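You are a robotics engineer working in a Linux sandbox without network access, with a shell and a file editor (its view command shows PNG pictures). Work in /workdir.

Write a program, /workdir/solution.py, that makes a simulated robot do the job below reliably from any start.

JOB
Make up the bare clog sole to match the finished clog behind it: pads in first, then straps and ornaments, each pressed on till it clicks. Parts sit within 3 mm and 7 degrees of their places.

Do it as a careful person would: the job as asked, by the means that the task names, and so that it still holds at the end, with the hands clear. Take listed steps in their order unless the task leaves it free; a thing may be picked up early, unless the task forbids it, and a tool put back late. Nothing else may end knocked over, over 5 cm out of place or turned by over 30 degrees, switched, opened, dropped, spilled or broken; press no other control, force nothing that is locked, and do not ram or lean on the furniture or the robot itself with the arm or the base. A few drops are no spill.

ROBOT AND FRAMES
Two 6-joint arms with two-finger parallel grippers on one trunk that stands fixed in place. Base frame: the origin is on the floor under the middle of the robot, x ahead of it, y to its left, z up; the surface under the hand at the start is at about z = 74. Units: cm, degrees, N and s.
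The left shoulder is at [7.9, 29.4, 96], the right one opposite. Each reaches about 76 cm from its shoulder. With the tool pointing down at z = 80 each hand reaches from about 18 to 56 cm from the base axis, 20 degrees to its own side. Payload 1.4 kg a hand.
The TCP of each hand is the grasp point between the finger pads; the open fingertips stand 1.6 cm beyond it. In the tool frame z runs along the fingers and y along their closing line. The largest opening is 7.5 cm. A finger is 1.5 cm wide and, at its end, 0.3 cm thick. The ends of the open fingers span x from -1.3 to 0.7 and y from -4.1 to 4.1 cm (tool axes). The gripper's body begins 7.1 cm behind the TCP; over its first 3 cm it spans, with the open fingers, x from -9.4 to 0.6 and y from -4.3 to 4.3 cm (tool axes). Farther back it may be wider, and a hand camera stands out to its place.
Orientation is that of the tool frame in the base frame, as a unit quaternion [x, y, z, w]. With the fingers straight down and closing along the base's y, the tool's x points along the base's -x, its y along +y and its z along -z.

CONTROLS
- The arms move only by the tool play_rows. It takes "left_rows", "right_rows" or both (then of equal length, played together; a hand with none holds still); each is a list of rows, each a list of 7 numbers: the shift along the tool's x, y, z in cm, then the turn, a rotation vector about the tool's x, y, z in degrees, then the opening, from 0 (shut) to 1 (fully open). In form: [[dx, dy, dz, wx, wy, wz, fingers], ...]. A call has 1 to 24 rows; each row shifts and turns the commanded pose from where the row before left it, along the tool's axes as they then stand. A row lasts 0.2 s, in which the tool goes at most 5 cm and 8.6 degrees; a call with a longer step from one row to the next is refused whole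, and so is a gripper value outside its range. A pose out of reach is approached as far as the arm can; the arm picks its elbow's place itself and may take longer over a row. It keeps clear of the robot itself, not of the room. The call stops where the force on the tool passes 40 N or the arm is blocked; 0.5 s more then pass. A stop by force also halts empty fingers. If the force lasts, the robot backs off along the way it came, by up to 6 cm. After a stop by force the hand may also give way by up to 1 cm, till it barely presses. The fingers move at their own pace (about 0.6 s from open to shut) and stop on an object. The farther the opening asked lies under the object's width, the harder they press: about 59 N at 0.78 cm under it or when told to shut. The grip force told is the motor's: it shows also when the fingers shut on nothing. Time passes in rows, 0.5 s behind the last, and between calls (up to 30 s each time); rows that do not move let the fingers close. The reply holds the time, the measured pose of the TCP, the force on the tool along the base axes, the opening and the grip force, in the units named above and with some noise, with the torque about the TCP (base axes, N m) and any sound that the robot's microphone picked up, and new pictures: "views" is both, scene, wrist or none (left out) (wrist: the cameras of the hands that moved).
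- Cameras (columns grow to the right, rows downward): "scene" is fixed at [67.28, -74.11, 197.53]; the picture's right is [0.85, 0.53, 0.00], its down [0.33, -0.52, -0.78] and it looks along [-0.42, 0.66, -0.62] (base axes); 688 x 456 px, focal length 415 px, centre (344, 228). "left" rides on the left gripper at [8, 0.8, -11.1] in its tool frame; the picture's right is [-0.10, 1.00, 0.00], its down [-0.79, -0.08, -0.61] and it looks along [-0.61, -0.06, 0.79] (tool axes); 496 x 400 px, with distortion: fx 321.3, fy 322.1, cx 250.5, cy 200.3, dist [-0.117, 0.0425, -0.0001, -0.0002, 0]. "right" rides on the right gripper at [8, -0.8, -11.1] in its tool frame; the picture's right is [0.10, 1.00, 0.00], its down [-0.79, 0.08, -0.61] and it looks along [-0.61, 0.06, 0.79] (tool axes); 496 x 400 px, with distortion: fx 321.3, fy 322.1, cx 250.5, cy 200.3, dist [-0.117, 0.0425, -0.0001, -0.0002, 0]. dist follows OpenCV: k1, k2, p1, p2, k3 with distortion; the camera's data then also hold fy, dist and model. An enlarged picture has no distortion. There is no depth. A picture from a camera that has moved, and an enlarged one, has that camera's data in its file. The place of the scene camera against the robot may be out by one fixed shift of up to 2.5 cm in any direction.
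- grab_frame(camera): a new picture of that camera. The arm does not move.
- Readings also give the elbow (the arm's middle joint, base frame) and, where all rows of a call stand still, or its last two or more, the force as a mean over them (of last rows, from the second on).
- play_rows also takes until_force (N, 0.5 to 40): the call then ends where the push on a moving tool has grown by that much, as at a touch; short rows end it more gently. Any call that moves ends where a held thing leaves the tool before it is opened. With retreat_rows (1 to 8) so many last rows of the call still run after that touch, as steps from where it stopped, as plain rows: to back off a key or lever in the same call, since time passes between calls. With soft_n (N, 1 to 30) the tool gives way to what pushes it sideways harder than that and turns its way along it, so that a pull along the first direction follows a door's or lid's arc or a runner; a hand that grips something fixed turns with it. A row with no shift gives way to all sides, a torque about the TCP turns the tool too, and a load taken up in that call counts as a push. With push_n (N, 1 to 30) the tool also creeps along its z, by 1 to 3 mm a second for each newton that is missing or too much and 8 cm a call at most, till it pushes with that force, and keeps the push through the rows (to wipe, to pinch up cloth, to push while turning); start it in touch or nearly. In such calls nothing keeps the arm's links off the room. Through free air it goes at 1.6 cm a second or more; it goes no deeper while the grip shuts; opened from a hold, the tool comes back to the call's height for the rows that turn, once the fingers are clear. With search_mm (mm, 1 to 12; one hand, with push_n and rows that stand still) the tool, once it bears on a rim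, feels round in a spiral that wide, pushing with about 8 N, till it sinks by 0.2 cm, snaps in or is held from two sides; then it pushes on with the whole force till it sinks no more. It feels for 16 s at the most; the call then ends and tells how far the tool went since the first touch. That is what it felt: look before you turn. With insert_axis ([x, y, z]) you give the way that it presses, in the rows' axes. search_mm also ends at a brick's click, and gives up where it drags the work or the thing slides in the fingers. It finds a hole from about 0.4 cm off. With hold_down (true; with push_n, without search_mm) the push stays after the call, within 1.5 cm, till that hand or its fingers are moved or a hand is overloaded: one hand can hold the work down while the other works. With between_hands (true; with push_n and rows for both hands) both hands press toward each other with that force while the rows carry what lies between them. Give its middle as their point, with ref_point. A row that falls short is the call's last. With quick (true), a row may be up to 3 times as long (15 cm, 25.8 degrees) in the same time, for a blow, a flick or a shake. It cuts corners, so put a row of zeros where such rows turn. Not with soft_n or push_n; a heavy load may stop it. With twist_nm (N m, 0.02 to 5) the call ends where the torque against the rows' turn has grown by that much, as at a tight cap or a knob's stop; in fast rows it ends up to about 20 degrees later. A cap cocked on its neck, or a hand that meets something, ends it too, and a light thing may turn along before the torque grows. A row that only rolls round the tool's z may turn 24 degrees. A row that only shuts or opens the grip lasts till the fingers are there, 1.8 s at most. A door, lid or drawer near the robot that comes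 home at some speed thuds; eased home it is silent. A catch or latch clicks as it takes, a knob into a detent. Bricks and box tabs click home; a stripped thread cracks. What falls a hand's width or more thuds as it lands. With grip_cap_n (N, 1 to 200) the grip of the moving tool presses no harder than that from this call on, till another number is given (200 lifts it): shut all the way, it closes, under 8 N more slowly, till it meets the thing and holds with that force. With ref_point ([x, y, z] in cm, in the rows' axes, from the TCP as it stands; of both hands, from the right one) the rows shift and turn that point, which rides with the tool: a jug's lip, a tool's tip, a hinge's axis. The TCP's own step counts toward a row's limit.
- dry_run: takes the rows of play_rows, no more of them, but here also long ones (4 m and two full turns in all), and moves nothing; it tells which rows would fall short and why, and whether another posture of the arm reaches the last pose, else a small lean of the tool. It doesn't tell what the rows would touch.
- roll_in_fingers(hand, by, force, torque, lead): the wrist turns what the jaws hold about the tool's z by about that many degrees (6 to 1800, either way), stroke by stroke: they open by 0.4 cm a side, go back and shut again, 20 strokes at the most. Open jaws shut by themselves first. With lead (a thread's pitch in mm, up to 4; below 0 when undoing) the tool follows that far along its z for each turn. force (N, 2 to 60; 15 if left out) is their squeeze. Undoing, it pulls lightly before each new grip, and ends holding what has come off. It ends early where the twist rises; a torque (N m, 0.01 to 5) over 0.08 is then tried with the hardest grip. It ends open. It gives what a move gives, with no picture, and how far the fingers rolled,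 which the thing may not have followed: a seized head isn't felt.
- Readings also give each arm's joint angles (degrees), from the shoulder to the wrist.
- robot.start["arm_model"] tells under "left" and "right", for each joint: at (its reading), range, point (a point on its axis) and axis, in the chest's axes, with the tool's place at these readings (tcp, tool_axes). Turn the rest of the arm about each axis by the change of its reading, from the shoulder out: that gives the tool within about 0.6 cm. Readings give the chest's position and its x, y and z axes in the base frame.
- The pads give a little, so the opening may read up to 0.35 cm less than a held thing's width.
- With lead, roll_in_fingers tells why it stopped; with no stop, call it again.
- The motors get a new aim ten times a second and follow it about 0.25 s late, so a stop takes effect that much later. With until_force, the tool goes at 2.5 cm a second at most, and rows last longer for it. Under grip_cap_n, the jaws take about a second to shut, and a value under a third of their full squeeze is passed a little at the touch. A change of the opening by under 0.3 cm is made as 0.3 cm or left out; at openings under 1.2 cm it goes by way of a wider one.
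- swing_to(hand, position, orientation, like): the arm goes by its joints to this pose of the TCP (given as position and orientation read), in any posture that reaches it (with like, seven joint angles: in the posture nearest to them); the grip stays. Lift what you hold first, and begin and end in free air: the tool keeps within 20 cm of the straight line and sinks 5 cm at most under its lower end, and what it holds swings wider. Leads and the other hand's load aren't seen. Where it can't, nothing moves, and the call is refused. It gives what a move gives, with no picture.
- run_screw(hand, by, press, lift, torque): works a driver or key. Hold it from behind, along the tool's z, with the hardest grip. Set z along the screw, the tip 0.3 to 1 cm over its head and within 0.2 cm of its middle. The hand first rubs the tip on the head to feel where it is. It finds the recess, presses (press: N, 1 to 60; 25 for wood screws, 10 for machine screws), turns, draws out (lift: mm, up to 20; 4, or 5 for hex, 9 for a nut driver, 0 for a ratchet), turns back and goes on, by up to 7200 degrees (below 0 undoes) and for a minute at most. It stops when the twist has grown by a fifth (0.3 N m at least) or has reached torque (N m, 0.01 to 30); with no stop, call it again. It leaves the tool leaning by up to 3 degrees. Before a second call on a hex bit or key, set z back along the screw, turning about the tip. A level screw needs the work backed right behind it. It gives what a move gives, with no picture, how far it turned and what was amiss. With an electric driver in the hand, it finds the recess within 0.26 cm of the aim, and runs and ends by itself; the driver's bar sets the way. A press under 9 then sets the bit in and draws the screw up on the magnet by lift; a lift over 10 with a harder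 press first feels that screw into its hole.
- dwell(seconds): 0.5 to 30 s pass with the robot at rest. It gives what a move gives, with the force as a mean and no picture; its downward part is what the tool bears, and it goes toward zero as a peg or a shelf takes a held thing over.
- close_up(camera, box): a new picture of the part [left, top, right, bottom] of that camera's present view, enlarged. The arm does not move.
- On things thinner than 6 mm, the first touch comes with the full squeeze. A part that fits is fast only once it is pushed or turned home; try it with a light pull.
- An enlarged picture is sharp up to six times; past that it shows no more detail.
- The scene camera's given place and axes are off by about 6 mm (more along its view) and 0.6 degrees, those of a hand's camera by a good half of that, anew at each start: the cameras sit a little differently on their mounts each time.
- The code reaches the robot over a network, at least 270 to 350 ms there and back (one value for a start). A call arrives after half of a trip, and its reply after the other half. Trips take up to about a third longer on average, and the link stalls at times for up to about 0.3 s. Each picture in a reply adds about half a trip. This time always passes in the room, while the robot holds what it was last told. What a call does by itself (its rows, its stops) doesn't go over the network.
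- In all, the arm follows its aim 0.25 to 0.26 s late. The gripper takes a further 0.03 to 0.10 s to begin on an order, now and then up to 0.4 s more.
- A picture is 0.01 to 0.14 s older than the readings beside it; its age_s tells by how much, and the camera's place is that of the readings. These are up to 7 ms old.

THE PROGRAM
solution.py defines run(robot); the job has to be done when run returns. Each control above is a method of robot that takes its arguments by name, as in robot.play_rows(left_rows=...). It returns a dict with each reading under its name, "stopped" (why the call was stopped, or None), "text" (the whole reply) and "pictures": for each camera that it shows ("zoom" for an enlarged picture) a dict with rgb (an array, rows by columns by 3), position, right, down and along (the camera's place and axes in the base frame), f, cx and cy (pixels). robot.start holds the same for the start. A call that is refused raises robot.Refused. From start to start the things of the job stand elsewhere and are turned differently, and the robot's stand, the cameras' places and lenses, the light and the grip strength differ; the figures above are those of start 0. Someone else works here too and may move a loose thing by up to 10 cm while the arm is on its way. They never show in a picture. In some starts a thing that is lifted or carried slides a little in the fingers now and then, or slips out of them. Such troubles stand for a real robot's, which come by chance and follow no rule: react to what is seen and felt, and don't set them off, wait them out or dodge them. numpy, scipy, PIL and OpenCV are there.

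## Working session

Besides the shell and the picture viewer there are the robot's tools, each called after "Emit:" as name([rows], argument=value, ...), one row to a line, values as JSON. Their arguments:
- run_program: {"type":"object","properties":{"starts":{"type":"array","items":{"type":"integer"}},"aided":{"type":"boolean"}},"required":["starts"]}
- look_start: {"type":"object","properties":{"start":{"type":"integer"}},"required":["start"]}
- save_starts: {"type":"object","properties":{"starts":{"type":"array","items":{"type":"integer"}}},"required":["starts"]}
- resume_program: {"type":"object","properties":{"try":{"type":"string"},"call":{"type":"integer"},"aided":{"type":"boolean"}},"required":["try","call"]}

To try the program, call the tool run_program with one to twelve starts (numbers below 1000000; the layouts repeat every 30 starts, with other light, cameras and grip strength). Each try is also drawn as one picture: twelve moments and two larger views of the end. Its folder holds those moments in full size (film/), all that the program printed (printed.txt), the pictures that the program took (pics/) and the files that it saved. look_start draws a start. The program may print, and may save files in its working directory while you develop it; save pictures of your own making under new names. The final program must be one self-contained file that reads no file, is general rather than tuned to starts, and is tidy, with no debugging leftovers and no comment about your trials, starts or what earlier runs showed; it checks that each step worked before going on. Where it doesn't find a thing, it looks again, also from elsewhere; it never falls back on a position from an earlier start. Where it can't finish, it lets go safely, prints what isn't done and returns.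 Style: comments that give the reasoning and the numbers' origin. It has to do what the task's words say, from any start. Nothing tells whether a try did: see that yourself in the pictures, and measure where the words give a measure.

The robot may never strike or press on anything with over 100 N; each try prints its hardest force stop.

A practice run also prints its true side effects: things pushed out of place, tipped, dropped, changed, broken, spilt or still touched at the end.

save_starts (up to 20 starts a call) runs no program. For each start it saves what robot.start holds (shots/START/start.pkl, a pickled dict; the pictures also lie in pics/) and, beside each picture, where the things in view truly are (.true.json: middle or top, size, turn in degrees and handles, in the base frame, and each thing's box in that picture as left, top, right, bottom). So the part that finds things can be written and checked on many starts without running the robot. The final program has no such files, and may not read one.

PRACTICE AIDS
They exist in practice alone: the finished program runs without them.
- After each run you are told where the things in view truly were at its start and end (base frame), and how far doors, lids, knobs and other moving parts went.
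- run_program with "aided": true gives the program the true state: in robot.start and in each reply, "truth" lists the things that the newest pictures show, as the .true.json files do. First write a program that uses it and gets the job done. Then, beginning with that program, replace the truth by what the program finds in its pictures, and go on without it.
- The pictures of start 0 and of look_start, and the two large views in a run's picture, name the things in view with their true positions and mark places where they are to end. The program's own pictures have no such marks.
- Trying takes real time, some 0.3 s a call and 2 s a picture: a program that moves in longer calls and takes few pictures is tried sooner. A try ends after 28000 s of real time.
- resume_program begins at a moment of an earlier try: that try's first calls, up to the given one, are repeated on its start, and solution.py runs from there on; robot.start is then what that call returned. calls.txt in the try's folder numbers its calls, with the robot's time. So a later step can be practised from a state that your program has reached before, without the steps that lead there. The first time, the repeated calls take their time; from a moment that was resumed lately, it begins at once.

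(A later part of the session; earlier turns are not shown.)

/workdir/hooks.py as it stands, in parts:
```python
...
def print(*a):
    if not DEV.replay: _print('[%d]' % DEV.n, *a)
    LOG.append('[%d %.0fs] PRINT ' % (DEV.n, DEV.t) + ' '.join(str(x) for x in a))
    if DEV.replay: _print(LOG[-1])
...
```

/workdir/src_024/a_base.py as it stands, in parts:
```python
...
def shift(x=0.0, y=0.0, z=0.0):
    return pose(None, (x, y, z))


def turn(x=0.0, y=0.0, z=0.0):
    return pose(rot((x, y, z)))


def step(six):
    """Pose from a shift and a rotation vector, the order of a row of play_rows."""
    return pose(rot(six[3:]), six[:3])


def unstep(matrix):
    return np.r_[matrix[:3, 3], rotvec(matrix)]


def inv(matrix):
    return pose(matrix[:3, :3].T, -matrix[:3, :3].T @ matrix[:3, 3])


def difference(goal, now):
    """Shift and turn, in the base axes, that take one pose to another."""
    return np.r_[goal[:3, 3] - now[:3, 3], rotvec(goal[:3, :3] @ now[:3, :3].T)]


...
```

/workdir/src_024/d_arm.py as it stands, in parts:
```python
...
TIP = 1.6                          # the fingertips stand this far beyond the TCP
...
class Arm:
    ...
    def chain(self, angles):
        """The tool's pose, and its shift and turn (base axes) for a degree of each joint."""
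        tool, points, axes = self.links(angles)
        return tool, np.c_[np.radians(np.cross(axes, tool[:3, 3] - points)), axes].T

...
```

```bash
cd /workdir && cat src/h_job.py dev.py hooks.py; cat t47.py; cat sm.sh
```

```text
# ----------------------------------------------------------------------------- the job


class Job(Survey):
    """Takes the parts one by one and presses them home."""

    def __init__(self, robot):
        super().__init__(robot)
        self.planner = Planner(self.arms, self.bench)

    def way_down(self, arm, tool, opening=None):
        """Angles that lead from above the ceiling to HOVER above a pose of the tool."""
        q = arm.solve(shift(z=HOVER) @ tool, margin=1.0)
        if q is None:
            raise Setback("it is out of reach")
        return self.way_up(arm, q, opening)[::-1]

    def approach(self, arm, tool, opening=None):
        """Go to where the way down to a pose begins, and check from there that all is as it was."""
        top = self.way_down(arm, tool, opening)[0]
        self.use(arm)
        self.travel(arm, top, opening)
        shot = arm.shoot()
        self.update(shot)
        return shot

    def descend(self, arm, part, place, grasp):
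        if self.planner.cost(arm, part, place, grasp, slack=True) == np.inf:
            raise Setback("the way down is no longer free")
        way = self.way_down(arm, place @ grasp.tool)
        self.go(arm, way[1:] or way)
        return arm.shoot()

    def sight(self, part, shot, expected):
        """Refit a loose part. If it has been moved, the plan for it is void."""
        if part.pose is not None:
            others = self.bench.in_front(part, part.pose, shot)
            fit = fit_part(part, shot, part.pose, (0.7, 0.15, 0.5, 6), (14, 10, 6, 4, 3, 2), others)
            part.pose = self.confirm(part, shot, fit.place) if fit.merit > 0.2 else None
        if part.pose is None:
            part.lose(expected[:3, 3])
            self.scan(shot)
        if part.pose is None or np.linalg.norm((part.pose - expected)[:3, 3]) > 2:
            raise Setback("it was not where it had been seen")
        # Found afresh, it may have come out turned by a like-looking angle.
        spin = heading(inv(part.pose) @ expected)
        part.pose = level(part.pose) @ turn(z=spin - (0 if part.symmetry == 30 else wrap(spin, part.symmetry)))

    def see_sole(self, shot, spread, reaches):
        sole = self.bench.sole
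        fit = fit_near(sole, shot, sole.pose, spread, reaches)
        if fit.score < 0.6:
            self.sole_in_doubt = True
            raise Setback("the sole was not where it had been seen")
        sole.put(fit.place)

    def see_held(self, arm, shot, slide, pivot):
        """Refit the part in the fingers. They fix it across their faces; along those it may slide and turn.

        An ornament is too small to show its distance, so its height stays as it was felt while that fits.
        """
        part, tool = arm.part, inv(arm.mount)
        zoom = self.close_up(shot, part, arm.tool() @ arm.held)
        zoom.part = shot.part = None
        guess, axes = tool @ arm.held, tool @ turn(y=np.degrees(np.arctan2(arm.held[0, 2], arm.held[2, 2])))
        spread = (slide, 0.05, 0.005 if isinstance(part, Ornament) else slide, 0.5, pivot, 0.7)
        fit = Fit(part, zoom.view, guess, axes, spread, (12, 8, 5, 3, 2), zoom.hidden())
        if fit.score < 0.75:
            slid = (0.6, 0.1, 0.6, 1, 10, 2)
            starts = [Fit(part, shot.view, guess, axes, slid, (10, 6, 4, 3), shot.hidden(),
                          tool @ shift(z=1) @ turn(y=angle) @ shift(z=-1) @ arm.held).pose for angle in (0, -7, 7, -16, 16)]
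            other = max((Fit(part, zoom.view, guess, axes, slid, (8, 5, 3, 2), zoom.hidden(), start) for start in starts),
                        key=lambda fit: fit.count)
            fit = other if other.count > 1.3 * fit.count else fit
        if fit.score < 0.3:
            raise Setback("it can't be made out in the fingers")
        shot.part = part
        shot.held = arm.held = arm.mount @ fit.pose
        return fit

    def feel_height(self, arm, part, grasp):
        """A flat part is held by its top 4 to 6 mm. To get that right, the fingertips touch what it lies on."""
        arm.glide(shift(z=0.2) @ part.pose @ grasp.tool)
        if not arm.touch_down(2) or abs(arm.tips()[:, 2].min() - part.pose[2, 3]) > 0.65:
            self.give_up(arm, part, grasp, "the fingers didn't come down beside it")
        part.pose[2, 3] = arm.tips()[:, 2].min()

    def give_up(self, arm, part, grasp, trouble):
        part.lose(part.pose[:3, 3])
        self.let_go(arm, grasp.opening)
        raise Setback(trouble)

    def come_over(self, part, move):
        """Bring the hand to HOVER above a loose part, looking at it twice on the way."""
        arm, grasp, planned = move.arm, move.grasp, part.pose
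        arm.clicked = False
        self.sight(part, self.approach(arm, planned @ grasp.tool, grasp.opening), planned)
        self.sight(part, self.descend(arm, part, part.pose, grasp), part.pose)

    def drag(self, part, move):
        """The rubber fingertips grip better than the mat does, so 6 N on its top take a flat part along."""
        arm, way = move.arm, shift(*(move.to - part.pose)[:3, 3])
        self.come_over(part, move)
        arm.glide(shift(z=0.5) @ part.pose @ move.grasp.tool)
        path = arm.touch_down(1.5) and arm.line(way @ arm.tool(), 0.5)
        if path:
            lead = arm.push_lead(arm.tips()[0], -6 * UP)
            arm.play([q + arm.bias + lead for q in path[:1] + path])
        part.lose((way @ part.pose)[:3, 3])
        self.let_go(arm, 0)

    def pick(self, part, move):
        arm, grasp = move.arm, move.grasp
        self.come_over(part, move)
        if isinstance(part, Strap):
            arm.glide(part.pose @ grasp.tool)
        else:
            self.feel_height(arm, part, grasp)
        goal = part.pose @ grasp.tool
        if not arm.settle_at(goal):
            self.give_up(arm, part, grasp, "the fingers didn't come to rest beside it")
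        arm.set_fingers(0)
        # The pads give, so the gap reads up to 0.35 less than the width held.
        if not max(grasp.width - 0.45, 0.15) < arm.gap < grasp.width + 0.25:
            self.give_up(arm, part, grasp, "the fingers didn't shut on it as they should")
        arm.part, arm.held, arm.grip_gap = part, grasp.centred(inv(arm.tool()) @ part.pose), arm.gap
        part.pose = None
        arm.glide(shift(z=HOVER) @ goal)
        self.see_held(arm, arm.shoot(), 0.15, 2)

    def let_go(self, arm, opening):
        arm.relax()
        arm.part = None
        arm.set_fingers(opening)
        arm.glide(arm.tool() @ shift(z=-BACK_OUT))

    def put_down(self, move):
        arm, part = move.arm, move.arm.part
        grasp = Grasp(inv(arm.held), arm.gap)
        self.approach(arm, move.to @ grasp.tool)
        if self.bench.clearance(moved_balls(move.to, part_balls(part))) < 1:
            raise Setback("the spot for it is no longer free")
        self.descend(arm, part, move.to, grasp)
        arm.glide(shift(z=0.8) @ move.to @ grasp.tool)
        arm.clicked = False
        arm.touch_down(2)
        part.pose = level(arm.tool() @ arm.held)
        part.pose[2, 3] = level(move.to)[2, 3] if lean(move.to) > 45 else BENCH_Z
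        self.let_go(arm, grasp.opening)

    def offset(self, arm, seat):
        """The held part's pose from its seat, as a step."""
        return unstep(inv(self.bench.sole.pose @ seat) @ arm.tool() @ arm.held)

    def feel_in(self, arm, seat):
        """Steer the part over its hole, bearing on the rim with about 3 N, till it sinks in."""
        part, sole, touches, resting = arm.part, self.bench.sole, 0, 0
        for i in range(60):
            if i % 5 == 0:
                shot = arm.shoot()
                self.see_held(arm, shot, 0.05, 0.7)
                self.see_sole(shot, (0.15, 0.1, 0.3, 0.5), (6, 4, 3, 2))
            off = self.offset(arm, seat)
            sunk = part.depth - off[2]
            # Heights are known to 0.15 cm only, so half the depth will do if it stays there.
            resting = resting + 1 if sunk > part.caught / 2 else 0
            if sunk > part.caught or resting > 6 or arm.clicked:
                return
            touching = arm.load > (0.6 if sunk > -0.2 else 1.2) * TOUCH
            touches += touching
            if touching and touches > 2 and sunk < -0.08 and isinstance(part, Ornament):
                # It bears on the stud, so it hangs lower in the fingers than it seemed to.
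                tool, held = arm.tool(), arm.tool() @ arm.held
                arm.held = inv(tool) @ slid_to_height(held, apply(tool, arm.mount[:3, 3]), held[2, 3] + 0.5 * sunk)
            if touching and touches % 10 == 0:      # it may already hang in the chamfer, held by friction
                arm.press(apply(arm.tool(), arm.held[:3, 3]), 6)
                continue
            # If it doesn't find the hole where the pictures put it, it tries in a widening spiral.
            aside = turn(z=35 * touches)[:2, 0] * np.clip(0.012 * (touches - 4), 0, 0.25)
            if not touching:
                off[2] = off[2] - 0.3 if np.linalg.norm(off[:2] - aside) < 0.2 else part.depth + 0.1
            arm.nudge(sole.pose @ seat @ shift(*aside, off[2]) @ inv(arm.held), 0.6 * (TOUCH - arm.load) * touching)
        raise Setback("it didn't go into its hole")

    def seat(self, move):
        arm, part, sole = move.arm, move.arm.part, self.bench.sole

        def above(height):
            return sole.pose @ move.to @ shift(z=part.depth + height)

        shot = self.approach(arm, above(0) @ inv(arm.held))
        self.see_held(arm, shot, 0.1, 1.5)
        self.see_sole(shot, (0.7, 0.3, 0.7, 2), (14, 10, 6, 4, 3, 2))
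        self.see_sole(self.descend(arm, part, above(0), Grasp(inv(arm.held), arm.gap)), (0.3, 0.15, 0.4, 1), (10, 6, 4, 3, 2))
        arm.glide(above(0.4) @ inv(arm.held))
        arm.clicked = False
        self.feel_in(arm, move.to)
        arm.touch_down(part.depth)
        if isinstance(part, Pad):
            self.press_pad(arm, move)
        else:
            arm.press(apply(arm.tool(), arm.held[:3, 3]), 30)
            if not arm.clicked:
                arm.glide(above(HOVER) @ inv(arm.held), 0.4)
                raise Setback("it didn't click")
            self.let_go(arm, move.grasp.opening)
        part.seated = True
        sole.put(sole.pose)
        self.check_seated(part, arm.shoot())

    def press_pad(self, arm, move):
        """The fingers that hold a pad come to rest on the sole, so it is let go and pressed with their tips."""
        middle = apply(self.bench.sole.pose @ move.to, (0, 0, arm.part.height))
        self.let_go(arm, move.grasp.opening)
        arm.set_fingers(0)
        tips = arm.tips()
        goal = shift(*(middle - (*tips.mean(0)[:2], tips[:, 2].min()))) @ arm.tool()
        arm.glide(shift(z=0.6) @ goal)
        arm.touch_down(1.5)
        arm.press(middle, 21)
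        arm.glide(goal @ shift(z=-BACK_OUT - 2))

    def measure(self, part, shot):
        """How far a seated part is from its place, in cm and degrees; None if it doesn't show there."""
        sole = self.bench.sole
        fit = fit_near(sole, shot, sole.pose, (0.4, 0.2, 0.5, 1.5), (12, 8, 6, 4, 3, 2))
        if fit.score < 0.6:
            return None
        sole.put(fit.place)
        zoom, others = self.close_up(shot, part, part.pose), self.bench.in_front(part, part.pose, shot)
        # A pad's outline can't tell a lean from a turn, so it is fitted level; if it leans, the fit is poor.
        spread, least = ((0.3, 0.02, 0.1, 4), 0.7) if isinstance(part, Pad) else ((0.3, 0.1, 1, 4), 0.4)
        fit = fit_near(part, zoom, part.pose, spread, (24, 16, 10, 6, 4, 3, 2), others)
        off = unstep(inv(part.pose) @ fit.place)
        return (np.linalg.norm(off[:3]), np.linalg.norm(off[3:])) if fit.score > least else None

    def check_seated(self, part, shot):
        """A pad that lies on the rim of its recess is 0.6 too high, or leans by 6 degrees or more."""
        off = self.measure(part, shot) or self.measure(part, self.look_at(part.pose[:3, 3], 24))
        if not shot.arm.clicked and (off is None or off[0] > 0.25 or off[1] > 4):
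            part.seated, part.pose = False, part.pose @ shift(z=part.depth / 2)
            raise Setback("it doesn't sit right")

    def bring_home(self, part):
        """One move after another till the part is seated; after a setback, go on from how things then are."""
        for _ in range(14):
            move = None
            try:
                if self.sole_in_doubt:
                    self.find_sole()
                for arm in self.arms:
                    if arm.part:
                        self.put_down(self.planner.way_out(arm))
                self.find_parts(part)
                move = self.planner.next_move(part)
                if move.grasp.width:
                    self.pick(part, move)
                    (self.seat if move.home else self.put_down)(move)
                else:
                    self.drag(part, move)
            except Setback as trouble:
                print(f"The {part.name}: {trouble}.")
                if move:
                    self.planner.failed.append((part, move.arm, lean(move.grasp.tool)))
            if part.seated:
                return
        raise Setback(f"the {part.name} could not be seated")

    def make_up_clog(self):
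        bench = self.bench
        self.calibrate()
        self.read_pattern()
        # Low straps go before high ones, and so do their ornaments: then the fingers have most room.
        for part in bench.pads + bench.straps + sorted(bench.ornaments, key=lambda ornament: ornament.strap.height):
            self.bring_home(part)

    def finish(self):
        for arm in self.arms:
            if arm.part:
                self.put_down(self.planner.way_out(arm))
        self.use(None)


def run(robot):
    job = Job(robot)
    for stage in (job.make_up_clog, job.finish):
        try:
            stage()
        except (Setback, robot.Refused) as trouble:
            print(f"Stopped: {trouble}.")
    left = [part.name for part in job.bench.loose()]
    print("Not done: " + ", ".join(left) + "." if left else "The clog is made up.")


# ============================== dev harness (not part of the final program)
import pickle, time, traceback, os, sys
np.set_printoptions(suppress=True, linewidth=200, precision=2)
class DEV:
    replies = []; fits = []; n = 0; truth = {}; job = None; t = 0; replay = False
class Rec:
    def __init__(s, robot):
        s.robot = robot; s.start = robot.start; s.Refused = getattr(robot, 'Refused', Exception); s.keep('start', {}, robot.start)
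    def keep(s, name, kw, r):
        d = dict(r); DEV.t = r.get('time_s', DEV.t)
        if r.get('truth'):
            for nm in {t['name'] for t in r['truth']}: DEV.truth[nm] = [t for t in r['truth'] if t['name'] == nm]
            DEV.fresh = {t['name'] for t in r['truth']}
        DEV.n = len(DEV.replies)
        if not DEV.replay:
            d['pictures'] = {k: {**p, 'rgb': cv2.imencode('.png', p['rgb'], [16, 1])[1]} for k, p in (r.get('pictures') or {}).items()}
        DEV.replies.append((name, kw, d))
        if name != 'start':
            for l in r.get('text', '').split('\n'):
                if l and not l.startswith(('left_', 'right_', 'time', 'chest', 'left joints', 'right joints', 'stops so far')) and name == 'play_rows': say('   TEXT', l[:200])
    def __getattr__(s, name):
        def call(**kw):
            r = getattr(s.robot, name)(**kw); s.keep(name, kw, r); return r
        return call
LOG = []
def say(*a):
    LOG.append('[%d %.0fs] ' % (DEV.n, DEV.t) + ' '.join(str(x) for x in a))
    if DEV.replay: print(LOG[-1])
TN = {'long pad': 'long clog pad', 'round pad': 'round clog pad', 'yellow strap': 'yellow clog strap', 'red strap': 'red clog strap', 'blue strap': 'blue clog strap'}
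def centre(thing, place):
    if isinstance(thing, Sole): return apply(place, (0, 0, -1.7))
    return apply(place, (0, 0, (thing.height + .55) / 2 if isinstance(thing, Strap) else .45 if isinstance(thing, Ornament) else .4))
def vs_truth(thing, place):
    nm = 'bare clog sole' if isinstance(thing, Sole) else TN.get(thing.name, thing.name); c = centre(thing, place)
    if nm not in DEV.truth: return ''
    t = min(DEV.truth[nm], key=lambda t: np.linalg.norm(c - t['centre']))
    return 'vs truth%s %s yaw %.1f/%s tilt %s' % ('' if nm in DEV.fresh else '(old)', c - t['centre'], heading(place), t['yaw'], t['tilt'])
_fit_near = fit_near
def fit_near(thing, shot, place, spread, reaches, others=()):
    f = _fit_near(thing, shot, place, spread, reaches, others); DEV.fits.append((DEV.n, thing, shot, f, shot.hidden(others) if DEV.replay else None)) if DEV.replay else None
    return f
def hook(cls, name, after=None, before=None):
    old = getattr(cls, name) if not isinstance(cls, dict) else cls[name]
    def new(*a, **k):
        if before: before(*a, **k)
        r = old(*a, **k)
        if after: after(r, *a, **k)
        return r
    if isinstance(cls, dict): cls[name] = new
    else: setattr(cls, name, new)
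_run = run
def run(robot):
    t0 = time.process_time()
    try: _run(Rec(robot))
    except Exception: say('EXC', traceback.format_exc()[-1500:]); print('EXC', traceback.format_exc()[-600:])
    if not DEV.replay:
        pickle.dump(DEV.replies, open('replies.pkl', 'wb')); open('log.txt', 'w').write('\n'.join(LOG))
    print('cpu %.0f' % (time.process_time() - t0))
def dbg(thing, shot, fit):
    if DEV.replay: DEV.fits.append((DEV.n, thing, shot, fit, shot.hidden()))
class Hybrid:
    """recorded replies up to call n, then the live robot"""
    def __init__(s, robot, run, n):
        s.R = pickle.load(open('/workdir/runs/%s/replies.pkl' % run, 'rb'))[:n + 1]; s.i = 0; s.robot = robot; s.start = s.dec(s.R[0][2]); s.Refused = robot.Refused
    def dec(s, r): return {**r, 'pictures': {k: {**p, 'rgb': cv2.imdecode(p['rgb'], 1)} for k, p in r['pictures'].items()}}
    def __getattr__(s, name):
        def call(**kw):
            s.i += 1
            if s.i < len(s.R):
                assert s.R[s.i][0] == name, ('DIVERGED', s.i, name)
                if s.i == len(s.R) - 1 and getattr(DEV, 'cut', None): DEV.cut_now = True
                return s.dec(s.R[s.i][2])
            return getattr(s.robot, name)(**kw)
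        return call
def resume(run_, n):
    global run
    inner = run
    def run(robot): inner(Hybrid(robot, run_, n))
def snap(name, shot): cv2.imwrite(name + '.png', np.clip(shot.view.rgb[..., ::-1], 0, 255).astype(np.uint8))
def _cal(r, arms, sightings, ff):
    say('calib miss %.2f' % r[1], 'n', len(sightings), 'scores', [round(f.score, 2) for _, f in sightings], 'fing', [round(f.score, 2) for _, f in ff], vs_truth(DEV.job.bench.sole, r[0]))
    for a in arms: say('   ', a.side, a.offsets, unstep(inv(a.given_mount) @ a.mount))
hook(globals(), 'calibrate', _cal)
hook(Survey, '__init__', lambda r, s, robot: setattr(DEV, 'job', s))
hook(Survey, 'read_pattern', lambda r, s: say('PATTERN', s.bench.pattern[0].pose[:3, 3], '%.1f' % heading(s.bench.pattern[0].pose), [(o.name[:3], o.strap.name[:3], round(float(heading(o.seat)), 1)) for o in s.bench.ornaments]))
hook(Survey, 'confirm', lambda r, s, part, shot, place: say('  confirm', part.name, place[:3, 3], 'REJECTED' if r is None else 'lean %.0f ' % lean(r) + vs_truth(part, r)))
hook(Survey, 'find_parts', lambda r, s, wanted: s.missing() and say('find_parts missing', [p.name for p in s.missing()]))
hook(Survey, 'find_sole', lambda r, s: say('find_sole', s.bench.sole.pose[:3, 3], '%.1f' % heading(s.bench.sole.pose)))
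hook(Survey, 'has_gone', lambda r, s, thing, colour, shot: r and say('GONE', getattr(thing, 'name', 'sole')))
hook(Planner, 'next_move', lambda m, s, part: say('MOVE', part.name, part.pose[:2, 3], 'lean %.0f' % lean(part.pose), m.arm.side, 'tilt %.0f' % (180 - lean(part.pose @ m.grasp.tool)), 'width', m.grasp.width, 'home' if m.home else 'to %s lean %.0f' % (m.to[:2, 3], lean(m.to))))
hook(Job, 'see_held', lambda r, s, arm, *a: say('  held gap %.2f' % arm.gap, unstep(arm.held @ DEV.grasp.tool), 'score %.2f' % r.score, vs_truth(arm.part, arm.tool() @ arm.held)))
hook(Job, 'feel_height', lambda r, s, arm, part, *a: say('  felt z %.2f seen %.2f' % (part.pose[2, 3], DEV.z0)), lambda s, arm, part, *a: setattr(DEV, 'z0', part.pose[2, 3]))
hook(Job, 'pick', before=lambda s, part, move: setattr(DEV, 'grasp', move.grasp))
hook(Job, 'see_sole', lambda r, s, *a: say('  sole', s.bench.sole.pose[:3, 3], '%.1f score %.2f' % (heading(s.bench.sole.pose), DEV.lastfit.score), vs_truth(s.bench.sole, s.bench.sole.pose)))
hook(Job, 'offset', lambda r, s, arm, seat: say('    off', r, 'load %.1f' % arm.load))
hook(Job, 'feel_in', lambda r, s, arm, seat: say('IN', arm.part.name, 'steps', DEV.n - DEV.n0), lambda s, arm, seat: setattr(DEV, 'n0', DEV.n))
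hook(Job, 'measure', lambda r, s, part, shot: say('MEASURE', part.name, r and np.array(r), 'score %.2f' % DEV.lastfit.score))
hook(Job, 'let_go', before=lambda s, arm, opening: say('  let go, load %.1f gap %.2f' % (arm.load, arm.gap)))
hook(Fit, '__init__', lambda r, s, *a, **k: setattr(DEV, 'lastfit', s))
hook(Arm, 'touch_down', lambda r, arm, far: say('  touch_down', r, 'load %.1f' % arm.load, 'clicked' if arm.clicked else ''))
hook(Arm, "settle_at", lambda r, arm, goal: say("  settle", r, "steps", DEV.n - DEV.n2, difference(arm.tool(), goal)), lambda *a: setattr(DEV, "n2", DEV.n))
def _press(r, arm, point, hardest):
    say('PRESS', [round(d[arm.side + '_wrist_force'][2]) for nm, _, d in DEV.replies[DEV.n1 + 1:]], 'CLICK' if arm.clicked else 'no click', 'STOPPED' if arm.stopped else '')
hook(Arm, 'press', _press, lambda *a: setattr(DEV, 'n1', DEV.n))
_print = print
def print(*a):
    if not DEV.replay: _print('[%d]' % DEV.n, *a)
    LOG.append('[%d %.0fs] PRINT ' % (DEV.n, DEV.t) + ' '.join(str(x) for x in a))
    if DEV.replay: _print(LOG[-1])
def say(*a):
    LOG.append('[%d %.0fs] ' % (DEV.n, DEV.t) + ' '.join(str(x) for x in a))
    if DEV.replay: _print(LOG[-1])
from lib import *
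np.set_printoptions(precision=2)
K=pickle.load(open('k.pkl','rb'))
class Rb: pass
def grav(arm,q):
    tool,pts,ax=arm.links(q); g=[]
    masses=[(0.5*(pts[1]+pts[2]),1.0,2),(0.5*(pts[2]+pts[3]),1.0,3),(pts[3],.6,3),(apply(tool,(-2,0,-12)),1.0,6)]
    return np.array([sum(np.cross((p-pts[j])/100,(0,0,-9.81*m))@ax[j] for p,m,upto in masses if j<upto) for j in range(6)])
data=[]
for name,k in K.items():
    r=Rb(); r.start=k['start']; arms={s:Arm(r,s) for s in('left','right')}
    D=[d for d in k['D'] if d['centre']==k['D'][0]['centre'] and d['load']<2.5]
    for d in D: d['g']=grav(arms[d['side']],d['q'])
    data.append((name,arms,D,k['FF']))
def fit(arms,D,FF,c,truth=True,verbose=False):
    spread=np.r_[[3.0]*6,[.35]*3,[.4]*3]; noise=np.array([0.05,0.05,0.05,0.17,0.17,0.12]); c0=D[0]['centre']
    def res(x):
        M={}
        for s,v in zip(arms,x[3:].reshape(2,12)*spread): M[s]=(v[:6],arms[s].given_mount@step(v[6:]))
        sole=shift(c0[0]+x[0],c0[1]+x[1],77.4)@turn(z=D[0]['yaw']+x[2])
        out=[unstep(inv(sole)@arms[d['side']].chain(d['q']+M[d['side']][0]+c*d['g'])[0]@M[d['side']][1]@d['fit'])/noise for d in D]
        out+=[unstep(shift(z=-TIP)@M[s][1]@f@shift(z=TIP))/(.015,.015,.015,.5,.5,.3) for s,f in FF]
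        return np.concatenate(out+[x[3:],x[:3]/((.1,.1,.3) if truth else 100)])
    r=least_squares(res,np.zeros(27),loss='soft_l1',f_scale=2.,max_nfev=15); L=res(r.x)[:6*len(D)].reshape(-1,6)*noise
    return r.cost,r.x[:3],r.x[3:].reshape(2,12)*spread,L
if __name__=='__main__':
  for name,arms,D,FF in data:
    if name in('021_start19','024_start21','021_start25'): continue
    for truth in (True,False):
        cost,s,V,L=fit(arms,D,FF,np.zeros(6),truth)
        print(name,len(D),truth,'cost %.0f'%cost,'rms',np.sqrt((L**2).mean(0)),'L',V[0,:6],'R',V[1,:6],s)
    cost,s,V,L=fit(arms,D,FF,np.zeros(6),True)
    for i,sd in enumerate(arms):
        E=np.array([difference(arms[sd].chain(d['q']+V[i,:6])[0],arms[sd].chain(d['q'])[0]) for d in D if d['side']==sd]); print('    tcp err',sd,np.sqrt((E**2).mean(0)))
#!/bin/sh
# short summary of runs
for r in "$@"; do echo "== $r"; grep -E "calib|PATTERN|MOVE|PRINT|IN |PRESS|MEASURE|GONE|EXC|missing|TEXT" runs/$r/log.txt | grep -v "heard: snap" | sed -E 's/ [0-9]+s\]/]/; s/scores.*vs/vs/; s/ornament//; s/ +/ /g' | cut -c1-150; done
```

```bash
cd /workdir && cat t48.py; cat t46.py; cat lib.py; cat ed.py; cat replay.py; cat tp.py
```

```text
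from t47 import *
def fit2(arms,D,FF,c,extra=(0,0,0,0,0,0),links=0.0,truth=True):
    spread=np.r_[[3.0]*6,[.35]*3,[.4]*3,extra]; noise=np.array([0.05,0.05,0.05,0.17,0.17,0.12]); c0=D[0]['centre']
    def res(x):
        M={}
        for s,v in zip(arms,x[3:].reshape(2,-1)*spread): M[s]=(v[:6],arms[s].given_mount@step(v[6:12]),shift(*arms[s].points[0])@step(v[12:18])@shift(*-arms[s].points[0]))
        k=(.003,.003,.03) if truth else (1,1,1)
        sole=shift(c0[0]+x[0]*k[0],c0[1]+x[1]*k[1],77.4)@turn(z=D[0]['yaw']+x[2]*k[2])
        out=[unstep(inv(sole)@M[d['side']][2]@arms[d['side']].chain(d['q']+M[d['side']][0]+c*d['g'])[0]@M[d['side']][1]@d['fit'])/noise for d in D]
        out+=[unstep(shift(z=-TIP)@M[s][1]@f@shift(z=TIP))/(.015,.015,.015,.5,.5,.3) for s,f in FF]
        return np.concatenate(out+[x[3:],x[:3]/10])
    r=least_squares(res,np.zeros(39),max_nfev=10); L=res(r.x)[:6*len(D)].reshape(-1,6)*noise
    return r.cost,r.x[:3],r.x[3:].reshape(2,-1)*spread,L
if __name__=='__main__':
  for name,arms,D,FF in data:
    if name not in('021_start21','024_start25','024_start19','020_start2'): continue
    print(name, arms['left'].axes[0],arms['right'].axes[0],K[name]['start']['chest position'])
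    for extra in ((0,)*6,(1,1,1,0,0,0),(1,1,1,1,1,0)):
        cost,s,V,L=fit2(arms,D,FF,np.zeros(6),extra)
        print('  cost %.0f'%cost,'rms',np.sqrt((L**2).mean(0)),'\n     L',V[0],'\n     R',V[1])
"""collect (joints, true camera pose) from sole fits of aided runs"""
import sys,io,contextlib,os
src=sys.argv[1]
import glob as _g
_gg=_g.glob; _g.glob=lambda p:_gg(p.replace('/src/',f'/{src}/'))
code=open('/workdir/replay.py').read().split("if __name__")[0].replace("for _f in('dev.py','hooks.py'): exec(compile(open('/workdir/'+_f).read(),_f,'exec'),globals())","exec(open('/workdir/dev.py').read()); hook(Survey, '__init__', lambda r, s, robot: setattr(DEV, 'job', s))")
exec(code)
def say(*a): pass
D=[];FF=[]
def post(r,thing,shot,*a,**k):
    if thing is DEV.job.bench.sole and r.score>.85 and r.count>150 and 'bare clog sole' in DEV.fresh:
        t=DEV.truth['bare clog sole'][0]; D.append(dict(n=DEV.n,side=shot.arm.side,q=shot.joints.copy(),fit=r.pose,centre=t['centre'],yaw=t['yaw'],load=shot.arm.load,lead=shot.arm.aim-shot.arm.q))
hook(globals(),'fit_near',post)
def cal(r,arms,s,ff): FF[:]=[(a.side,f.pose) for a,f in ff]; DEV.cal=DEV.n
hook(globals(),'calibrate',cal)
out=pickle.load(open('/workdir/k.pkl','rb')) if os.path.exists('/workdir/k.pkl') else {}
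for run_ in sys.argv[2:]:
    DEV.replies=[]; D=[]; DEV.fits=[]
    with contextlib.redirect_stdout(io.StringIO()): replay(run_,420 if run_ in('024_start21','024_start13') else 1e9)
    st=dict(DEV.replies[0][2]); st['pictures']={k:{a:b for a,b in p.items() if a!='rgb'} for k,p in st['pictures'].items()}
    out[run_]=dict(start=st,D=D,FF=list(FF),cal=DEV.cal); print(run_,len(D),DEV.cal,DEV.n)
pickle.dump(out,open('/workdir/k.pkl','wb'))
import glob as _g
for _f in sorted(_g.glob('/workdir/src/*.py')): exec(compile(open(_f).read(),_f,'exec'),globals())
import pickle,json,time,sys
from mont import mont
np.set_printoptions(suppress=True,linewidth=200,precision=3)
def load(run): return pickle.load(open(f'/workdir/runs/{run}/log.pkl','rb'))
def camT(p): return pose(nearest_rotation(np.array([p['right'],p['down'],p['along']]).T),p['position'])
def bgr(i): return np.ascontiguousarray(np.clip(i[...,::-1],0,255).astype(np.uint8))
def overlay(view,model,M,hidden=None,im=None,reach=2):
    im=bgr(view.rgb) if im is None else im; c=Cues(view,view.blank() if hidden is None else hidden,reach); model.look_for(c,M)
    if c.rows:
        R=np.concatenate(c.rows); u=view.project(apply(M,R[:,:3])); miss=abs(((u-R[:,3:5])*R[:,5:7]).sum(1))
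        for q,m in zip(u,miss): cv2.circle(im,(int(q[0]*16),int(q[1]*16)),14,(0,255,0) if m<1.3 else (255,0,255),-1,cv2.LINE_AA,4)
    return im
def edit(f,*pairs):
    f='/workdir/'+f; s=open(f).read()
    for a,b in pairs:
        if isinstance(a,tuple):
            assert s.count(a[0])==1,(f,a,s.count(a[0])); i=s.index(a[0]); j=s.index(a[1],i+1) if a[1] else len(s); s=s[:i]+b+s[j:]
        else:
            assert s.count(a)==1,(f,a,s.count(a)); s=s.replace(a,b)
    open(f,'w').write(s)
"""python3 replay.py RUN  : run the current src offline on the recorded replies; import for DEV.fits / show()"""
exec(open('/workdir/lib.py').read())
for _f in('dev.py','hooks.py'): exec(compile(open('/workdir/'+_f).read(),_f,'exec'),globals())
class End(BaseException): pass
def dec(r): return {**r,'pictures':{k:{**p,'rgb':cv2.imdecode(p['rgb'],1)} for k,p in r['pictures'].items()}}
class Fake:
    def __init__(s,run,upto): s.R=pickle.load(open(f'/workdir/runs/{run}/replies.pkl','rb')); s.start=dec(s.R[0][2]); s.i=0; s.upto=upto
    def __getattr__(s,name):
        def call(**kw):
            s.i+=1
            if s.i>=len(s.R) or s.i>s.upto: raise End
            if s.R[s.i][0]!=name: print('DIVERGED at',s.i,name,s.R[s.i][0]); raise End
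            return dec(s.R[s.i][2])
        return call
def replay(r,upto=1e9):
    DEV.replay=True
    try: run(Fake(r,upto))
    except End: pass
def show(calls,out='v/a.png',cols=3,scale=1,best=True):
    ims=[];labs=[]
    for n in calls:
        F=[f for f in DEV.fits if f[0]==n]
        if not F:
            ims.append(bgr(list(DEV.replies[n][2]['pictures'].values())[0]['rgb']));labs.append(n);continue
        im=bgr(F[0][2].view.rgb); by={}
        for f in F:
            k=id(f[1]) if best else id(f)
            if k not in by or f[3].count>=by[k][3].count*.9: by[k]=f
        for _,thing,shot,f,hid in by.values(): overlay(shot.view,thing,f.pose,hid,im)
        ims.append(im); labs.append('%d '%n+' '.join('%.2f'%f[3].score for f in by.values()))
    cv2.imwrite(out,mont(ims,cols,scale,labs))
if __name__=='__main__':
    calls=[int(c) for c in sys.argv[2:]]
    if calls:
        import io,contextlib
        with contextlib.redirect_stdout(io.StringIO()): replay(sys.argv[1],max(calls))
        show(calls)
    else: replay(sys.argv[1])
"""offline planner test on the 30 true layouts"""
from lib import *
class Rb: pass
def layout(n):
    s=pickle.load(open(f'shots/{n}/start.pkl','rb')); r=Rb(); r.start=s
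    arms=[Arm(r,'left'),Arm(r,'right')]; b=Bench(); T={}
    for f in sorted(_g.glob(f'shots/{n}/pics/*.true.json')):
        d=json.load(open(f)); d=d if isinstance(d,list) else d.get('things',d.get('truth'))
        for t in d: T[(t['name'],tuple(t['centre']))]=t
    T=list(T.values()); get=lambda nm:[t for t in T if t['name']==nm]
    t=(get('bare clog sole')+[dict(centre=[45,15],yaw=-90)])[0]; b.sole.put(shift(*t['centre'][:2],77.4)@turn(z=t['yaw']))
    t=(get('finished clog')+get('pattern riser')+[dict(centre=[57.8+5*np.ceil((t['centre'][0]+18.5-57.8)/5)+5*(n in(9,11,29,22,15,18,24,13,19,25)),.5+5*round((t['centre'][1]-.5)/5)],yaw=-90)])[0]; c=shift(*t['centre'][:2],81.4)@turn(z=t['yaw']); half=np.array(RISER)/2
    b.pattern=[Block(c,(-half[0],-half[1],-7.4),(half[0],half[1],0)),Block(c,(-0.5,-4.5,0),(10.2,4.5,6.4))]; b.ceiling=83.6
    brass=get('brass ornament')
    for p in b.parts:
        L=[brass.pop()] if p.name.startswith('brass') and brass else get(p.name.replace(' pad',' clog pad').replace(' strap',' clog strap')) if not p.name.startswith('brass') else []
        if not L: continue
        t=L[0]
        p.pose=shift(*t['centre'][:2],74)@turn(z=t['yaw'])
        if t['tilt']>45: p.pose=p.pose@shift(x=-(p.height+.55)/2)@LYING
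    br=b.ornaments[:2]
    for i,st in enumerate(b.straps):
        o=b.ornaments[2] if i==1 else br.pop(); o.strap,o.seat=st,st.seat@shift(z=st.height)
    cells=np.moveaxis(np.indices(b.mat.shape),0,-1)+WORK_AREA[0]+.5
    b.mat=(cells[...,0]>b.sole.pose[0,3]-22)&(cells[...,0]<76)&(cells[...,1]>b.sole.pose[1,3]-30)&(cells[...,1]<b.sole.pose[1,3]+32)
    b.mat_outline=cv2.convexHull(cells[b.mat].astype(np.float32))
    return arms,b
import glob as _g
if __name__=='__main__':
  for n in map(int,sys.argv[1:] or range(30)):
    arms,b=layout(n); P=Planner(arms,b); out=[]; t0=time.time()
    for p in b.parts:
        if p.pose is None: out.append('?'); continue
        s=p.name[:2]+':'
        for _ in range(4):
            try: m=P.next_move(p)
            except Setback as e: s+='FAIL'; break
            to=b.sole.pose@m.to if m.home else m.to; q=m.arm.solve(to@m.grasp.tool)
            s+='%s%.0f'%(('' if m.grasp.width else 'drag')+m.arm.side[0].upper(),180-lean(p.pose@m.grasp.tool))+('(%.0f)'%q[2] if m.home else '>')
            if m.home: break
            p.pose=m.to if not 3<lean(m.to)<20 else m.to@inv(P.NEARLY_UP)
        p.seated=True; b.sole.put(b.sole.pose); out.append(s)
    print(n,'sole',b.sole.pose[:2,3].round(),round(heading(b.sole.pose)),' '.join(out),'%.0fs'%(time.time()-t0))
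```

```bash
cd /workdir && timeout 500 python3 t48.py 2>&1 | cut -c1-220 | head -50
```

```text
024_start19 [ 0.  0. -1.] [0. 0. 1.] [0.01, 0.0, 96.0]
  cost 347 rms [0.16 0.12 0.16 0.27 0.27 0.1 ] 
     L [ 1.09 -1.62  1.72 -3.33  0.99  0.69  0.16  0.06  0.09 -0.26  0.03  0.18 -0.   -0.   -0.    0.   -0.   -0.  ] 
     R [-0.19  0.21 -0.06  0.09  0.36  0.45  0.37 -0.27 -0.25  0.08  0.24 -0.2   0.    0.    0.    0.    0.    0.  ]
  cost 20 rms [0.02 0.02 0.04 0.09 0.1  0.06] 
     L [-0.24  0.31 -0.2  -3.78  0.84  0.67  0.14  0.11  0.16 -0.2   0.14  0.15 -1.91 -0.44  0.33  0.    0.    0.  ] 
     R [-0.    0.54 -0.1  -0.19  0.17 -0.84  0.34 -0.28 -0.25  0.02  0.26  0.15 -0.23 -0.21  0.23  0.    0.    0.  ]
  cost 17 rms [0.02 0.02 0.04 0.07 0.07 0.05] 
     L [-0.29  0.88 -0.25 -3.87  0.8   0.6   0.15  0.13  0.16 -0.13  0.12  0.13 -1.95 -0.45  0.31 -0.19 -0.48  0.  ] 
     R [ 0.2   0.61 -0.09 -0.19  0.06 -0.54  0.34 -0.28 -0.25  0.04  0.26  0.14 -0.09 -0.38  0.21 -0.14 -0.23  0.  ]
024_start25 [ 0.  0. -1.] [0. 0. 1.] [0.01, 0.01, 96.01]
  cost 467 rms [0.13 0.13 0.09 0.32 0.2  0.1 ] 
     L [-0.18  0.77 -0.82  2.1   1.24  0.64 -0.07  0.07 -0.12  0.26 -0.07  0.61 -0.    0.   -0.   -0.   -0.   -0.  ] 
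     R [ 1.91 -2.5   3.48 -4.14  1.93  0.77  0.33 -0.09 -0.65 -0.05  0.62 -0.18  0.    0.    0.    0.    0.    0.  ]
  cost 71 rms [0.05 0.06 0.05 0.12 0.08 0.07] 
     L [ 0.13  0.36  0.21  1.99  1.26  0.17 -0.09 -0.08 -0.2  -0.09  0.15  0.1   0.84 -0.28  0.21  0.    0.    0.  ] 
     R [ 0.45  0.16 -1.04 -2.78  1.5  -0.69  0.36 -0.07 -0.59 -0.07  0.37  0.19 -1.67 -0.08 -0.13  0.    0.    0.  ]
  cost 62 rms [0.04 0.05 0.05 0.1  0.09 0.07] 
     L [ 0.08  0.98  0.11  1.98  1.23  0.13 -0.09 -0.05 -0.2   0.02  0.13  0.11  0.8  -0.3   0.12 -0.19 -0.6  -0.  ] 
     R [ 0.61  1.24 -1.2  -3.1   1.35 -0.41  0.36 -0.05 -0.59 -0.01  0.36  0.2  -1.62 -0.33  0.1   0.22 -0.67  0.  ]
021_start21 [ 0.  0. -1.] [0. 0. 1.] [0.02, -0.01, 96.0]
  cost 1603 rms [0.16 0.19 0.18 0.24 0.23 0.17] 
     L [-0.37 -2.    2.82 -4.85 -2.29  2.2  -0.35 -0.12 -0.32 -0.64 -0.29 -0.01  0.   -0.    0.    0.    0.   -0.  ] 
     R [-0.9   1.4  -2.02  1.34 -0.38 -3.92 -0.22  0.41  0.62  0.08  0.04  0.23  0.    0.    0.    0.    0.    0.  ]
  cost 138 rms [0.05 0.06 0.05 0.13 0.1  0.15] 
     L [-0.55  1.14 -1.08 -4.72 -2.51  1.77 -0.35  0.14 -0.02 -0.04 -0.14 -0.17 -2.53  0.6   0.64  0.   -0.   -0.  ] 
     R [-0.4   0.6  -0.32  0.67 -0.21 -3.22 -0.22  0.4   0.59  0.04  0.14  0.   -0.23  0.17  0.2   0.    0.    0.  ]
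  cost 109 rms [0.04 0.05 0.04 0.1  0.08 0.15] 
     L [-0.48  1.92 -1.23 -4.77 -2.63  1.94 -0.33  0.19 -0.01  0.11 -0.17 -0.27 -2.57  0.67  0.54  0.14 -0.81 -0.  ] 
     R [-0.53 -0.41 -0.14  0.92 -0.09 -3.48 -0.22  0.38  0.59 -0.02  0.14 -0.01 -0.27  0.37  0.03 -0.23  0.65  0.  ]
020_start2 [ 0.  0. -1.] [0. 0. 1.] [-0.0, -0.02, 96.01]
  cost 103 rms [0.08 0.08 0.08 0.17 0.11 0.07] 
     L [ 0.48 -0.61  0.57 -1.19 -0.46 -4.38  0.09  0.22 -0.64 -0.09  0.07 -0.01  0.    0.   -0.    0.   -0.   -0.  ] 
     R [-0.83 -1.17  2.   -1.27 -2.32  0.14 -0.14 -0.04  0.62  0.08  0.14 -0.28  0.    0.    0.    0.    0.    0.  ]
  cost 24 rms [0.03 0.03 0.04 0.09 0.08 0.07] 
     L [ 0.17  0.19  0.23 -1.77 -0.52 -4.73  0.1   0.23 -0.61 -0.09  0.06 -0.02 -0.67 -0.07  0.35 -0.    0.   -0.  ] 
     R [-1.44  0.24 -0.46 -0.31 -2.45 -0.57 -0.14 -0.04  0.64  0.06  0.08 -0.07 -1.01  0.05 -0.06  0.    0.    0.  ]
  cost 21 rms [0.03 0.03 0.04 0.08 0.07 0.06] 
     L [ 0.23  0.54  0.21 -1.84 -0.61 -4.66  0.1   0.24 -0.61 -0.06  0.05 -0.05 -0.67 -0.    0.35  0.04 -0.34  0.  ] 
     R [-1.29  0.43 -0.52 -0.35 -2.52 -0.36 -0.14 -0.04  0.64  0.07  0.09 -0.06 -0.92 -0.09 -0.03 -0.06 -0.2   0.  ]
```

```bash
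cd /workdir && cat > t49.py <<'EOF'
from t47 import *
def fit3(arms,D,FF,base,fl,truth=True,c=np.zeros(6),sp=(3.,)*6):
    spread=np.r_[sp,[.35]*3,[.4]*3,base,fl]; noise=np.array([0.05,0.05,0.05,0.17,0.17,0.12]); c0=D[0]['centre']
    def res(x):
        M={}
        for s,v in zip(arms,x[3:].reshape(2,-1)*spread): M[s]=(v[:6],shift(*v[15:18])@arms[s].given_mount@step(v[6:12]),shift(*v[12:15]),arms[s].given_mount@step(v[6:12]))
        k=(.003,.003,.03) if truth else (1,1,1)
        sole=shift(c0[0]+x[0]*k[0],c0[1]+x[1]*k[1],77.4)@turn(z=D[0]['yaw']+x[2]*k[2])
        out=[unstep(inv(sole)@M[d['side']][2]@arms[d['side']].chain(d['q']+M[d['side']][0]+c*d['g'])[0]@M[d['side']][1]@d['fit'])/noise for d in D]
        out+=[unstep(shift(z=-TIP)@M[s][3]@f@shift(z=TIP))/(.015,.015,.015,.5,.5,.3) for s,f in FF]
        return np.concatenate(out+[x[3:],x[:3]/10])
    r=least_squares(res,np.zeros(39),max_nfev=10); L=res(r.x)[:6*len(D)].reshape(-1,6)*noise
    return r.cost,r.x[:3],r.x[3:].reshape(2,-1)*spread,L
if __name__=='__main__':
  for name,arms,D,FF in data:
    if name in('021_start19','024_start21','021_start25'): continue
    print(name,len(D))
    for base,fl in (((2,2,2),(0,0,0)),((0,0,0),(2,2,2)),((2,2,2),(2,2,2))):
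        cost,s,V,L=fit3(arms,D,FF,base,fl)
        print('  cost %.0f'%cost,'rms',np.sqrt((L**2).mean(0)),'L',V[0,12:],'R',V[1,12:])
        if not any(fl):
          for i,sd in enumerate(arms):
            a=arms[sd]; E=np.array([difference(shift(*V[i,12:15])@a.chain(d['q']+V[i,:6])[0],a.chain(d['q'])[0]) for d in D if d['side']==sd])
            print('      ',sd,V[i,:6],'start err',difference(shift(*V[i,12:15])@a.chain(a.q+V[i,:6])[0],a.chain(a.q)[0])[:3],'rms',np.sqrt((E**2).mean(0))[:3])
EOF
timeout 550 python3 t49.py 2>&1 | cut -c1-200
```

```text
024_start13 20
  cost 32 rms [0.04 0.02 0.05 0.07 0.09 0.06] L [ 0.05  0.36  0.59 -0.    0.   -0.  ] R [-0.25  0.12 -0.05  0.    0.    0.  ]
       left [ 1.14  0.79  0.06 -0.39  1.51 -0.86] start err [0.09 0.2  0.1 ] rms [0.11 0.15 0.12]
       right [-0.7   0.18 -0.01  0.69 -0.22  2.6 ] start err [-0.46 -0.02 -0.08] rms [0.23 0.42 0.33]
  cost 34 rms [0.04 0.03 0.05 0.1  0.1  0.06] L [-0.    0.    0.   -0.05  0.05 -0.17] R [-0.   -0.    0.    0.04  0.02 -0.04]
  cost 31 rms [0.04 0.02 0.05 0.07 0.09 0.06] L [ 0.15  0.32  0.34 -0.01  0.02 -0.12] R [-0.22  0.11 -0.04  0.01  0.03 -0.02]
024_start19 15
  cost 19 rms [0.02 0.02 0.04 0.09 0.1  0.06] L [-1.95 -0.51  0.33 -0.   -0.   -0.  ] R [-0.19 -0.28  0.25  0.    0.    0.  ]
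       left [-0.32  0.32 -0.2  -3.79  0.84  0.66] start err [-0.76  0.7   0.13] rms [0.35 0.89 0.51]
       right [ 0.07  0.56 -0.09 -0.22  0.17 -0.85] start err [-0.06 -0.29  0.01] rms [0.1  0.24 0.16]
  cost 248 rms [0.12 0.1  0.15 0.31 0.3  0.14] L [ 0.    0.    0.    0.29 -0.07 -0.56] R [ 0.   -0.   -0.    0.    0.12 -0.05]
  cost 18 rms [0.03 0.02 0.04 0.09 0.1  0.06] L [-1.92 -0.5   0.28  0.   -0.01 -0.04] R [-0.25 -0.42  0.47 -0.01  0.03  0.09]
024_start25 31
  cost 70 rms [0.05 0.06 0.05 0.12 0.08 0.07] L [ 0.86 -0.21  0.21 -0.    0.    0.  ] R [-1.76 -0.   -0.12  0.    0.    0.  ]
       left [0.2  0.36 0.22 1.99 1.26 0.17] start err [-0.03 -0.57  0.18] rms [0.11 0.35 0.37]
       right [ 0.34  0.18 -1.05 -2.79  1.5  -0.73] start err [-0.42 -1.08  0.14] rms [0.61 0.89 0.73]
  cost 326 rms [0.1  0.12 0.09 0.28 0.21 0.11] L [-0.    0.    0.   -0.22 -0.07  0.02] R [ 0.    0.   -0.    0.17  0.21 -0.75]
  cost 68 rms [0.05 0.05 0.05 0.12 0.09 0.06] L [ 0.89 -0.24  0.14  0.02  0.04 -0.06] R [-1.87 -0.15  0.23  0.    0.03  0.15]
021_start21 41
  cost 135 rms [0.05 0.06 0.05 0.13 0.1  0.15] L [-2.53  0.63  0.64 -0.    0.    0.  ] R [-0.26  0.2   0.21  0.    0.    0.  ]
       left [-0.53  1.14 -1.09 -4.72 -2.51  1.77] start err [-0.3  -0.68  0.27] rms [0.53 0.45 0.85]
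       right [-0.43  0.61 -0.31  0.66 -0.21 -3.22] start err [-0.24 -0.27  0.04] rms [0.09 0.31 0.31]
  cost 921 rms [0.13 0.15 0.18 0.28 0.31 0.19] L [-0.    0.   -0.    0.64 -0.01 -0.81] R [ 0.    0.   -0.   -0.05 -0.01  0.1 ]
  cost 132 rms [0.05 0.06 0.05 0.13 0.1  0.15] L [-2.5   0.61  0.77  0.06  0.02  0.07] R [ 0.05  0.31 -0.32 -0.03  0.03 -0.27]
021_start24 29
  cost 48 rms [0.04 0.05 0.04 0.09 0.07 0.06] L [ 0.09 -0.4   0.41  0.    0.   -0.  ] R [ 0.23 -0.4  -0.2   0.    0.    0.  ]
       left [-0.23  0.47  0.39  0.13  0.5  -1.62] start err [0.05 0.06 0.02] rms [0.1  0.15 0.2 ]
       right [-0.39  0.23 -0.42  1.31 -0.94  2.97] start err [-0.12 -0.27 -0.02] rms [0.13 0.52 0.37]
  cost 59 rms [0.04 0.05 0.04 0.11 0.08 0.06] L [-0.    0.    0.   -0.09 -0.03 -0.2 ] R [ 0.    0.   -0.    0.01  0.04 -0.  ]
  cost 40 rms [0.03 0.04 0.04 0.1  0.07 0.06] L [ 0.22 -0.51 -0.09 -0.03  0.   -0.33] R [ 0.24 -0.52 -0.08 -0.01  0.05  0.04]
020_start0 15
  cost 64 rms [0.06 0.04 0.07 0.24 0.19 0.11] L [ 0.28  0.33  0.25  0.    0.   -0.  ] R [-2.3   0.43  0.47  0.    0.    0.  ]
       left [-0.63 -0.21  1.04 -0.63 -2.51  0.28] start err [-0.   -0.01  0.  ] rms [0.08 0.13 0.18]
       right [-1.24  1.   -0.86 -3.27  0.07 -0.46] start err [-0.39  0.69  0.1 ] rms [0.4  0.87 0.47]
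  cost 136 rms [0.07 0.08 0.1  0.29 0.32 0.12] L [-0.   -0.   -0.   -0.06 -0.07  0.04] R [-0.   -0.    0.    0.13  0.05 -0.52]
  cost 61 rms [0.06 0.03 0.07 0.24 0.2  0.11] L [ 0.26  0.4   0.48  0.01 -0.06  0.12] R [-2.36  0.28  0.79  0.03  0.01  0.16]
020_start2 15
  cost 23 rms [0.03 0.03 0.04 0.09 0.08 0.07] L [-0.67 -0.05  0.36  0.    0.    0.  ] R [-1.06  0.09 -0.05  0.    0.    0.  ]
       left [ 0.2   0.19  0.23 -1.78 -0.52 -4.73] start err [-0.1  -0.1   0.07] rms [0.3  0.31 0.22]
       right [-1.5   0.26 -0.48 -0.32 -2.46 -0.6 ] start err [-0.71  0.25  0.13] rms [0.38 0.24 0.16]
  cost 76 rms [0.06 0.06 0.08 0.21 0.13 0.08] L [ 0.    0.    0.    0.1   0.   -0.24] R [ 0.   -0.   -0.    0.04  0.09 -0.32]
  cost 23 rms [0.03 0.03 0.04 0.09 0.08 0.07] L [-0.66 -0.06  0.35  0.01  0.01 -0.01] R [-1.11  0.04  0.06 -0.    0.    0.05]
020_start3 14
  cost 169 rms [0.12 0.1  0.07 0.29 0.27 0.16] L [-1.27 -0.75  0.5  -0.   -0.   -0.  ] R [-2.53 -0.87  1.16  0.    0.    0.  ]
       left [ 0.09  0.28 -0.19 -2.27  1.61 -1.96] start err [-0.73  0.39  0.44] rms [0.19 0.6  0.55]
       right [-1.01  2.68 -2.11 -2.74 -1.5  -4.95] start err [-0.68 -0.23  0.38] rms [0.9  0.33 0.25]
  cost 111 rms [0.07 0.08 0.11 0.25 0.17 0.1 ] L [-0.    0.    0.    0.05 -0.46 -0.64] R [ 0.    0.   -0.    0.79 -0.13 -1.04]
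  cost 28 rms [0.04 0.04 0.04 0.12 0.11 0.06] L [-1.11 -0.27  0.37 -0.09 -0.38 -0.15] R [-1.41  0.21  0.39  0.68 -0.18 -0.7 ]
```

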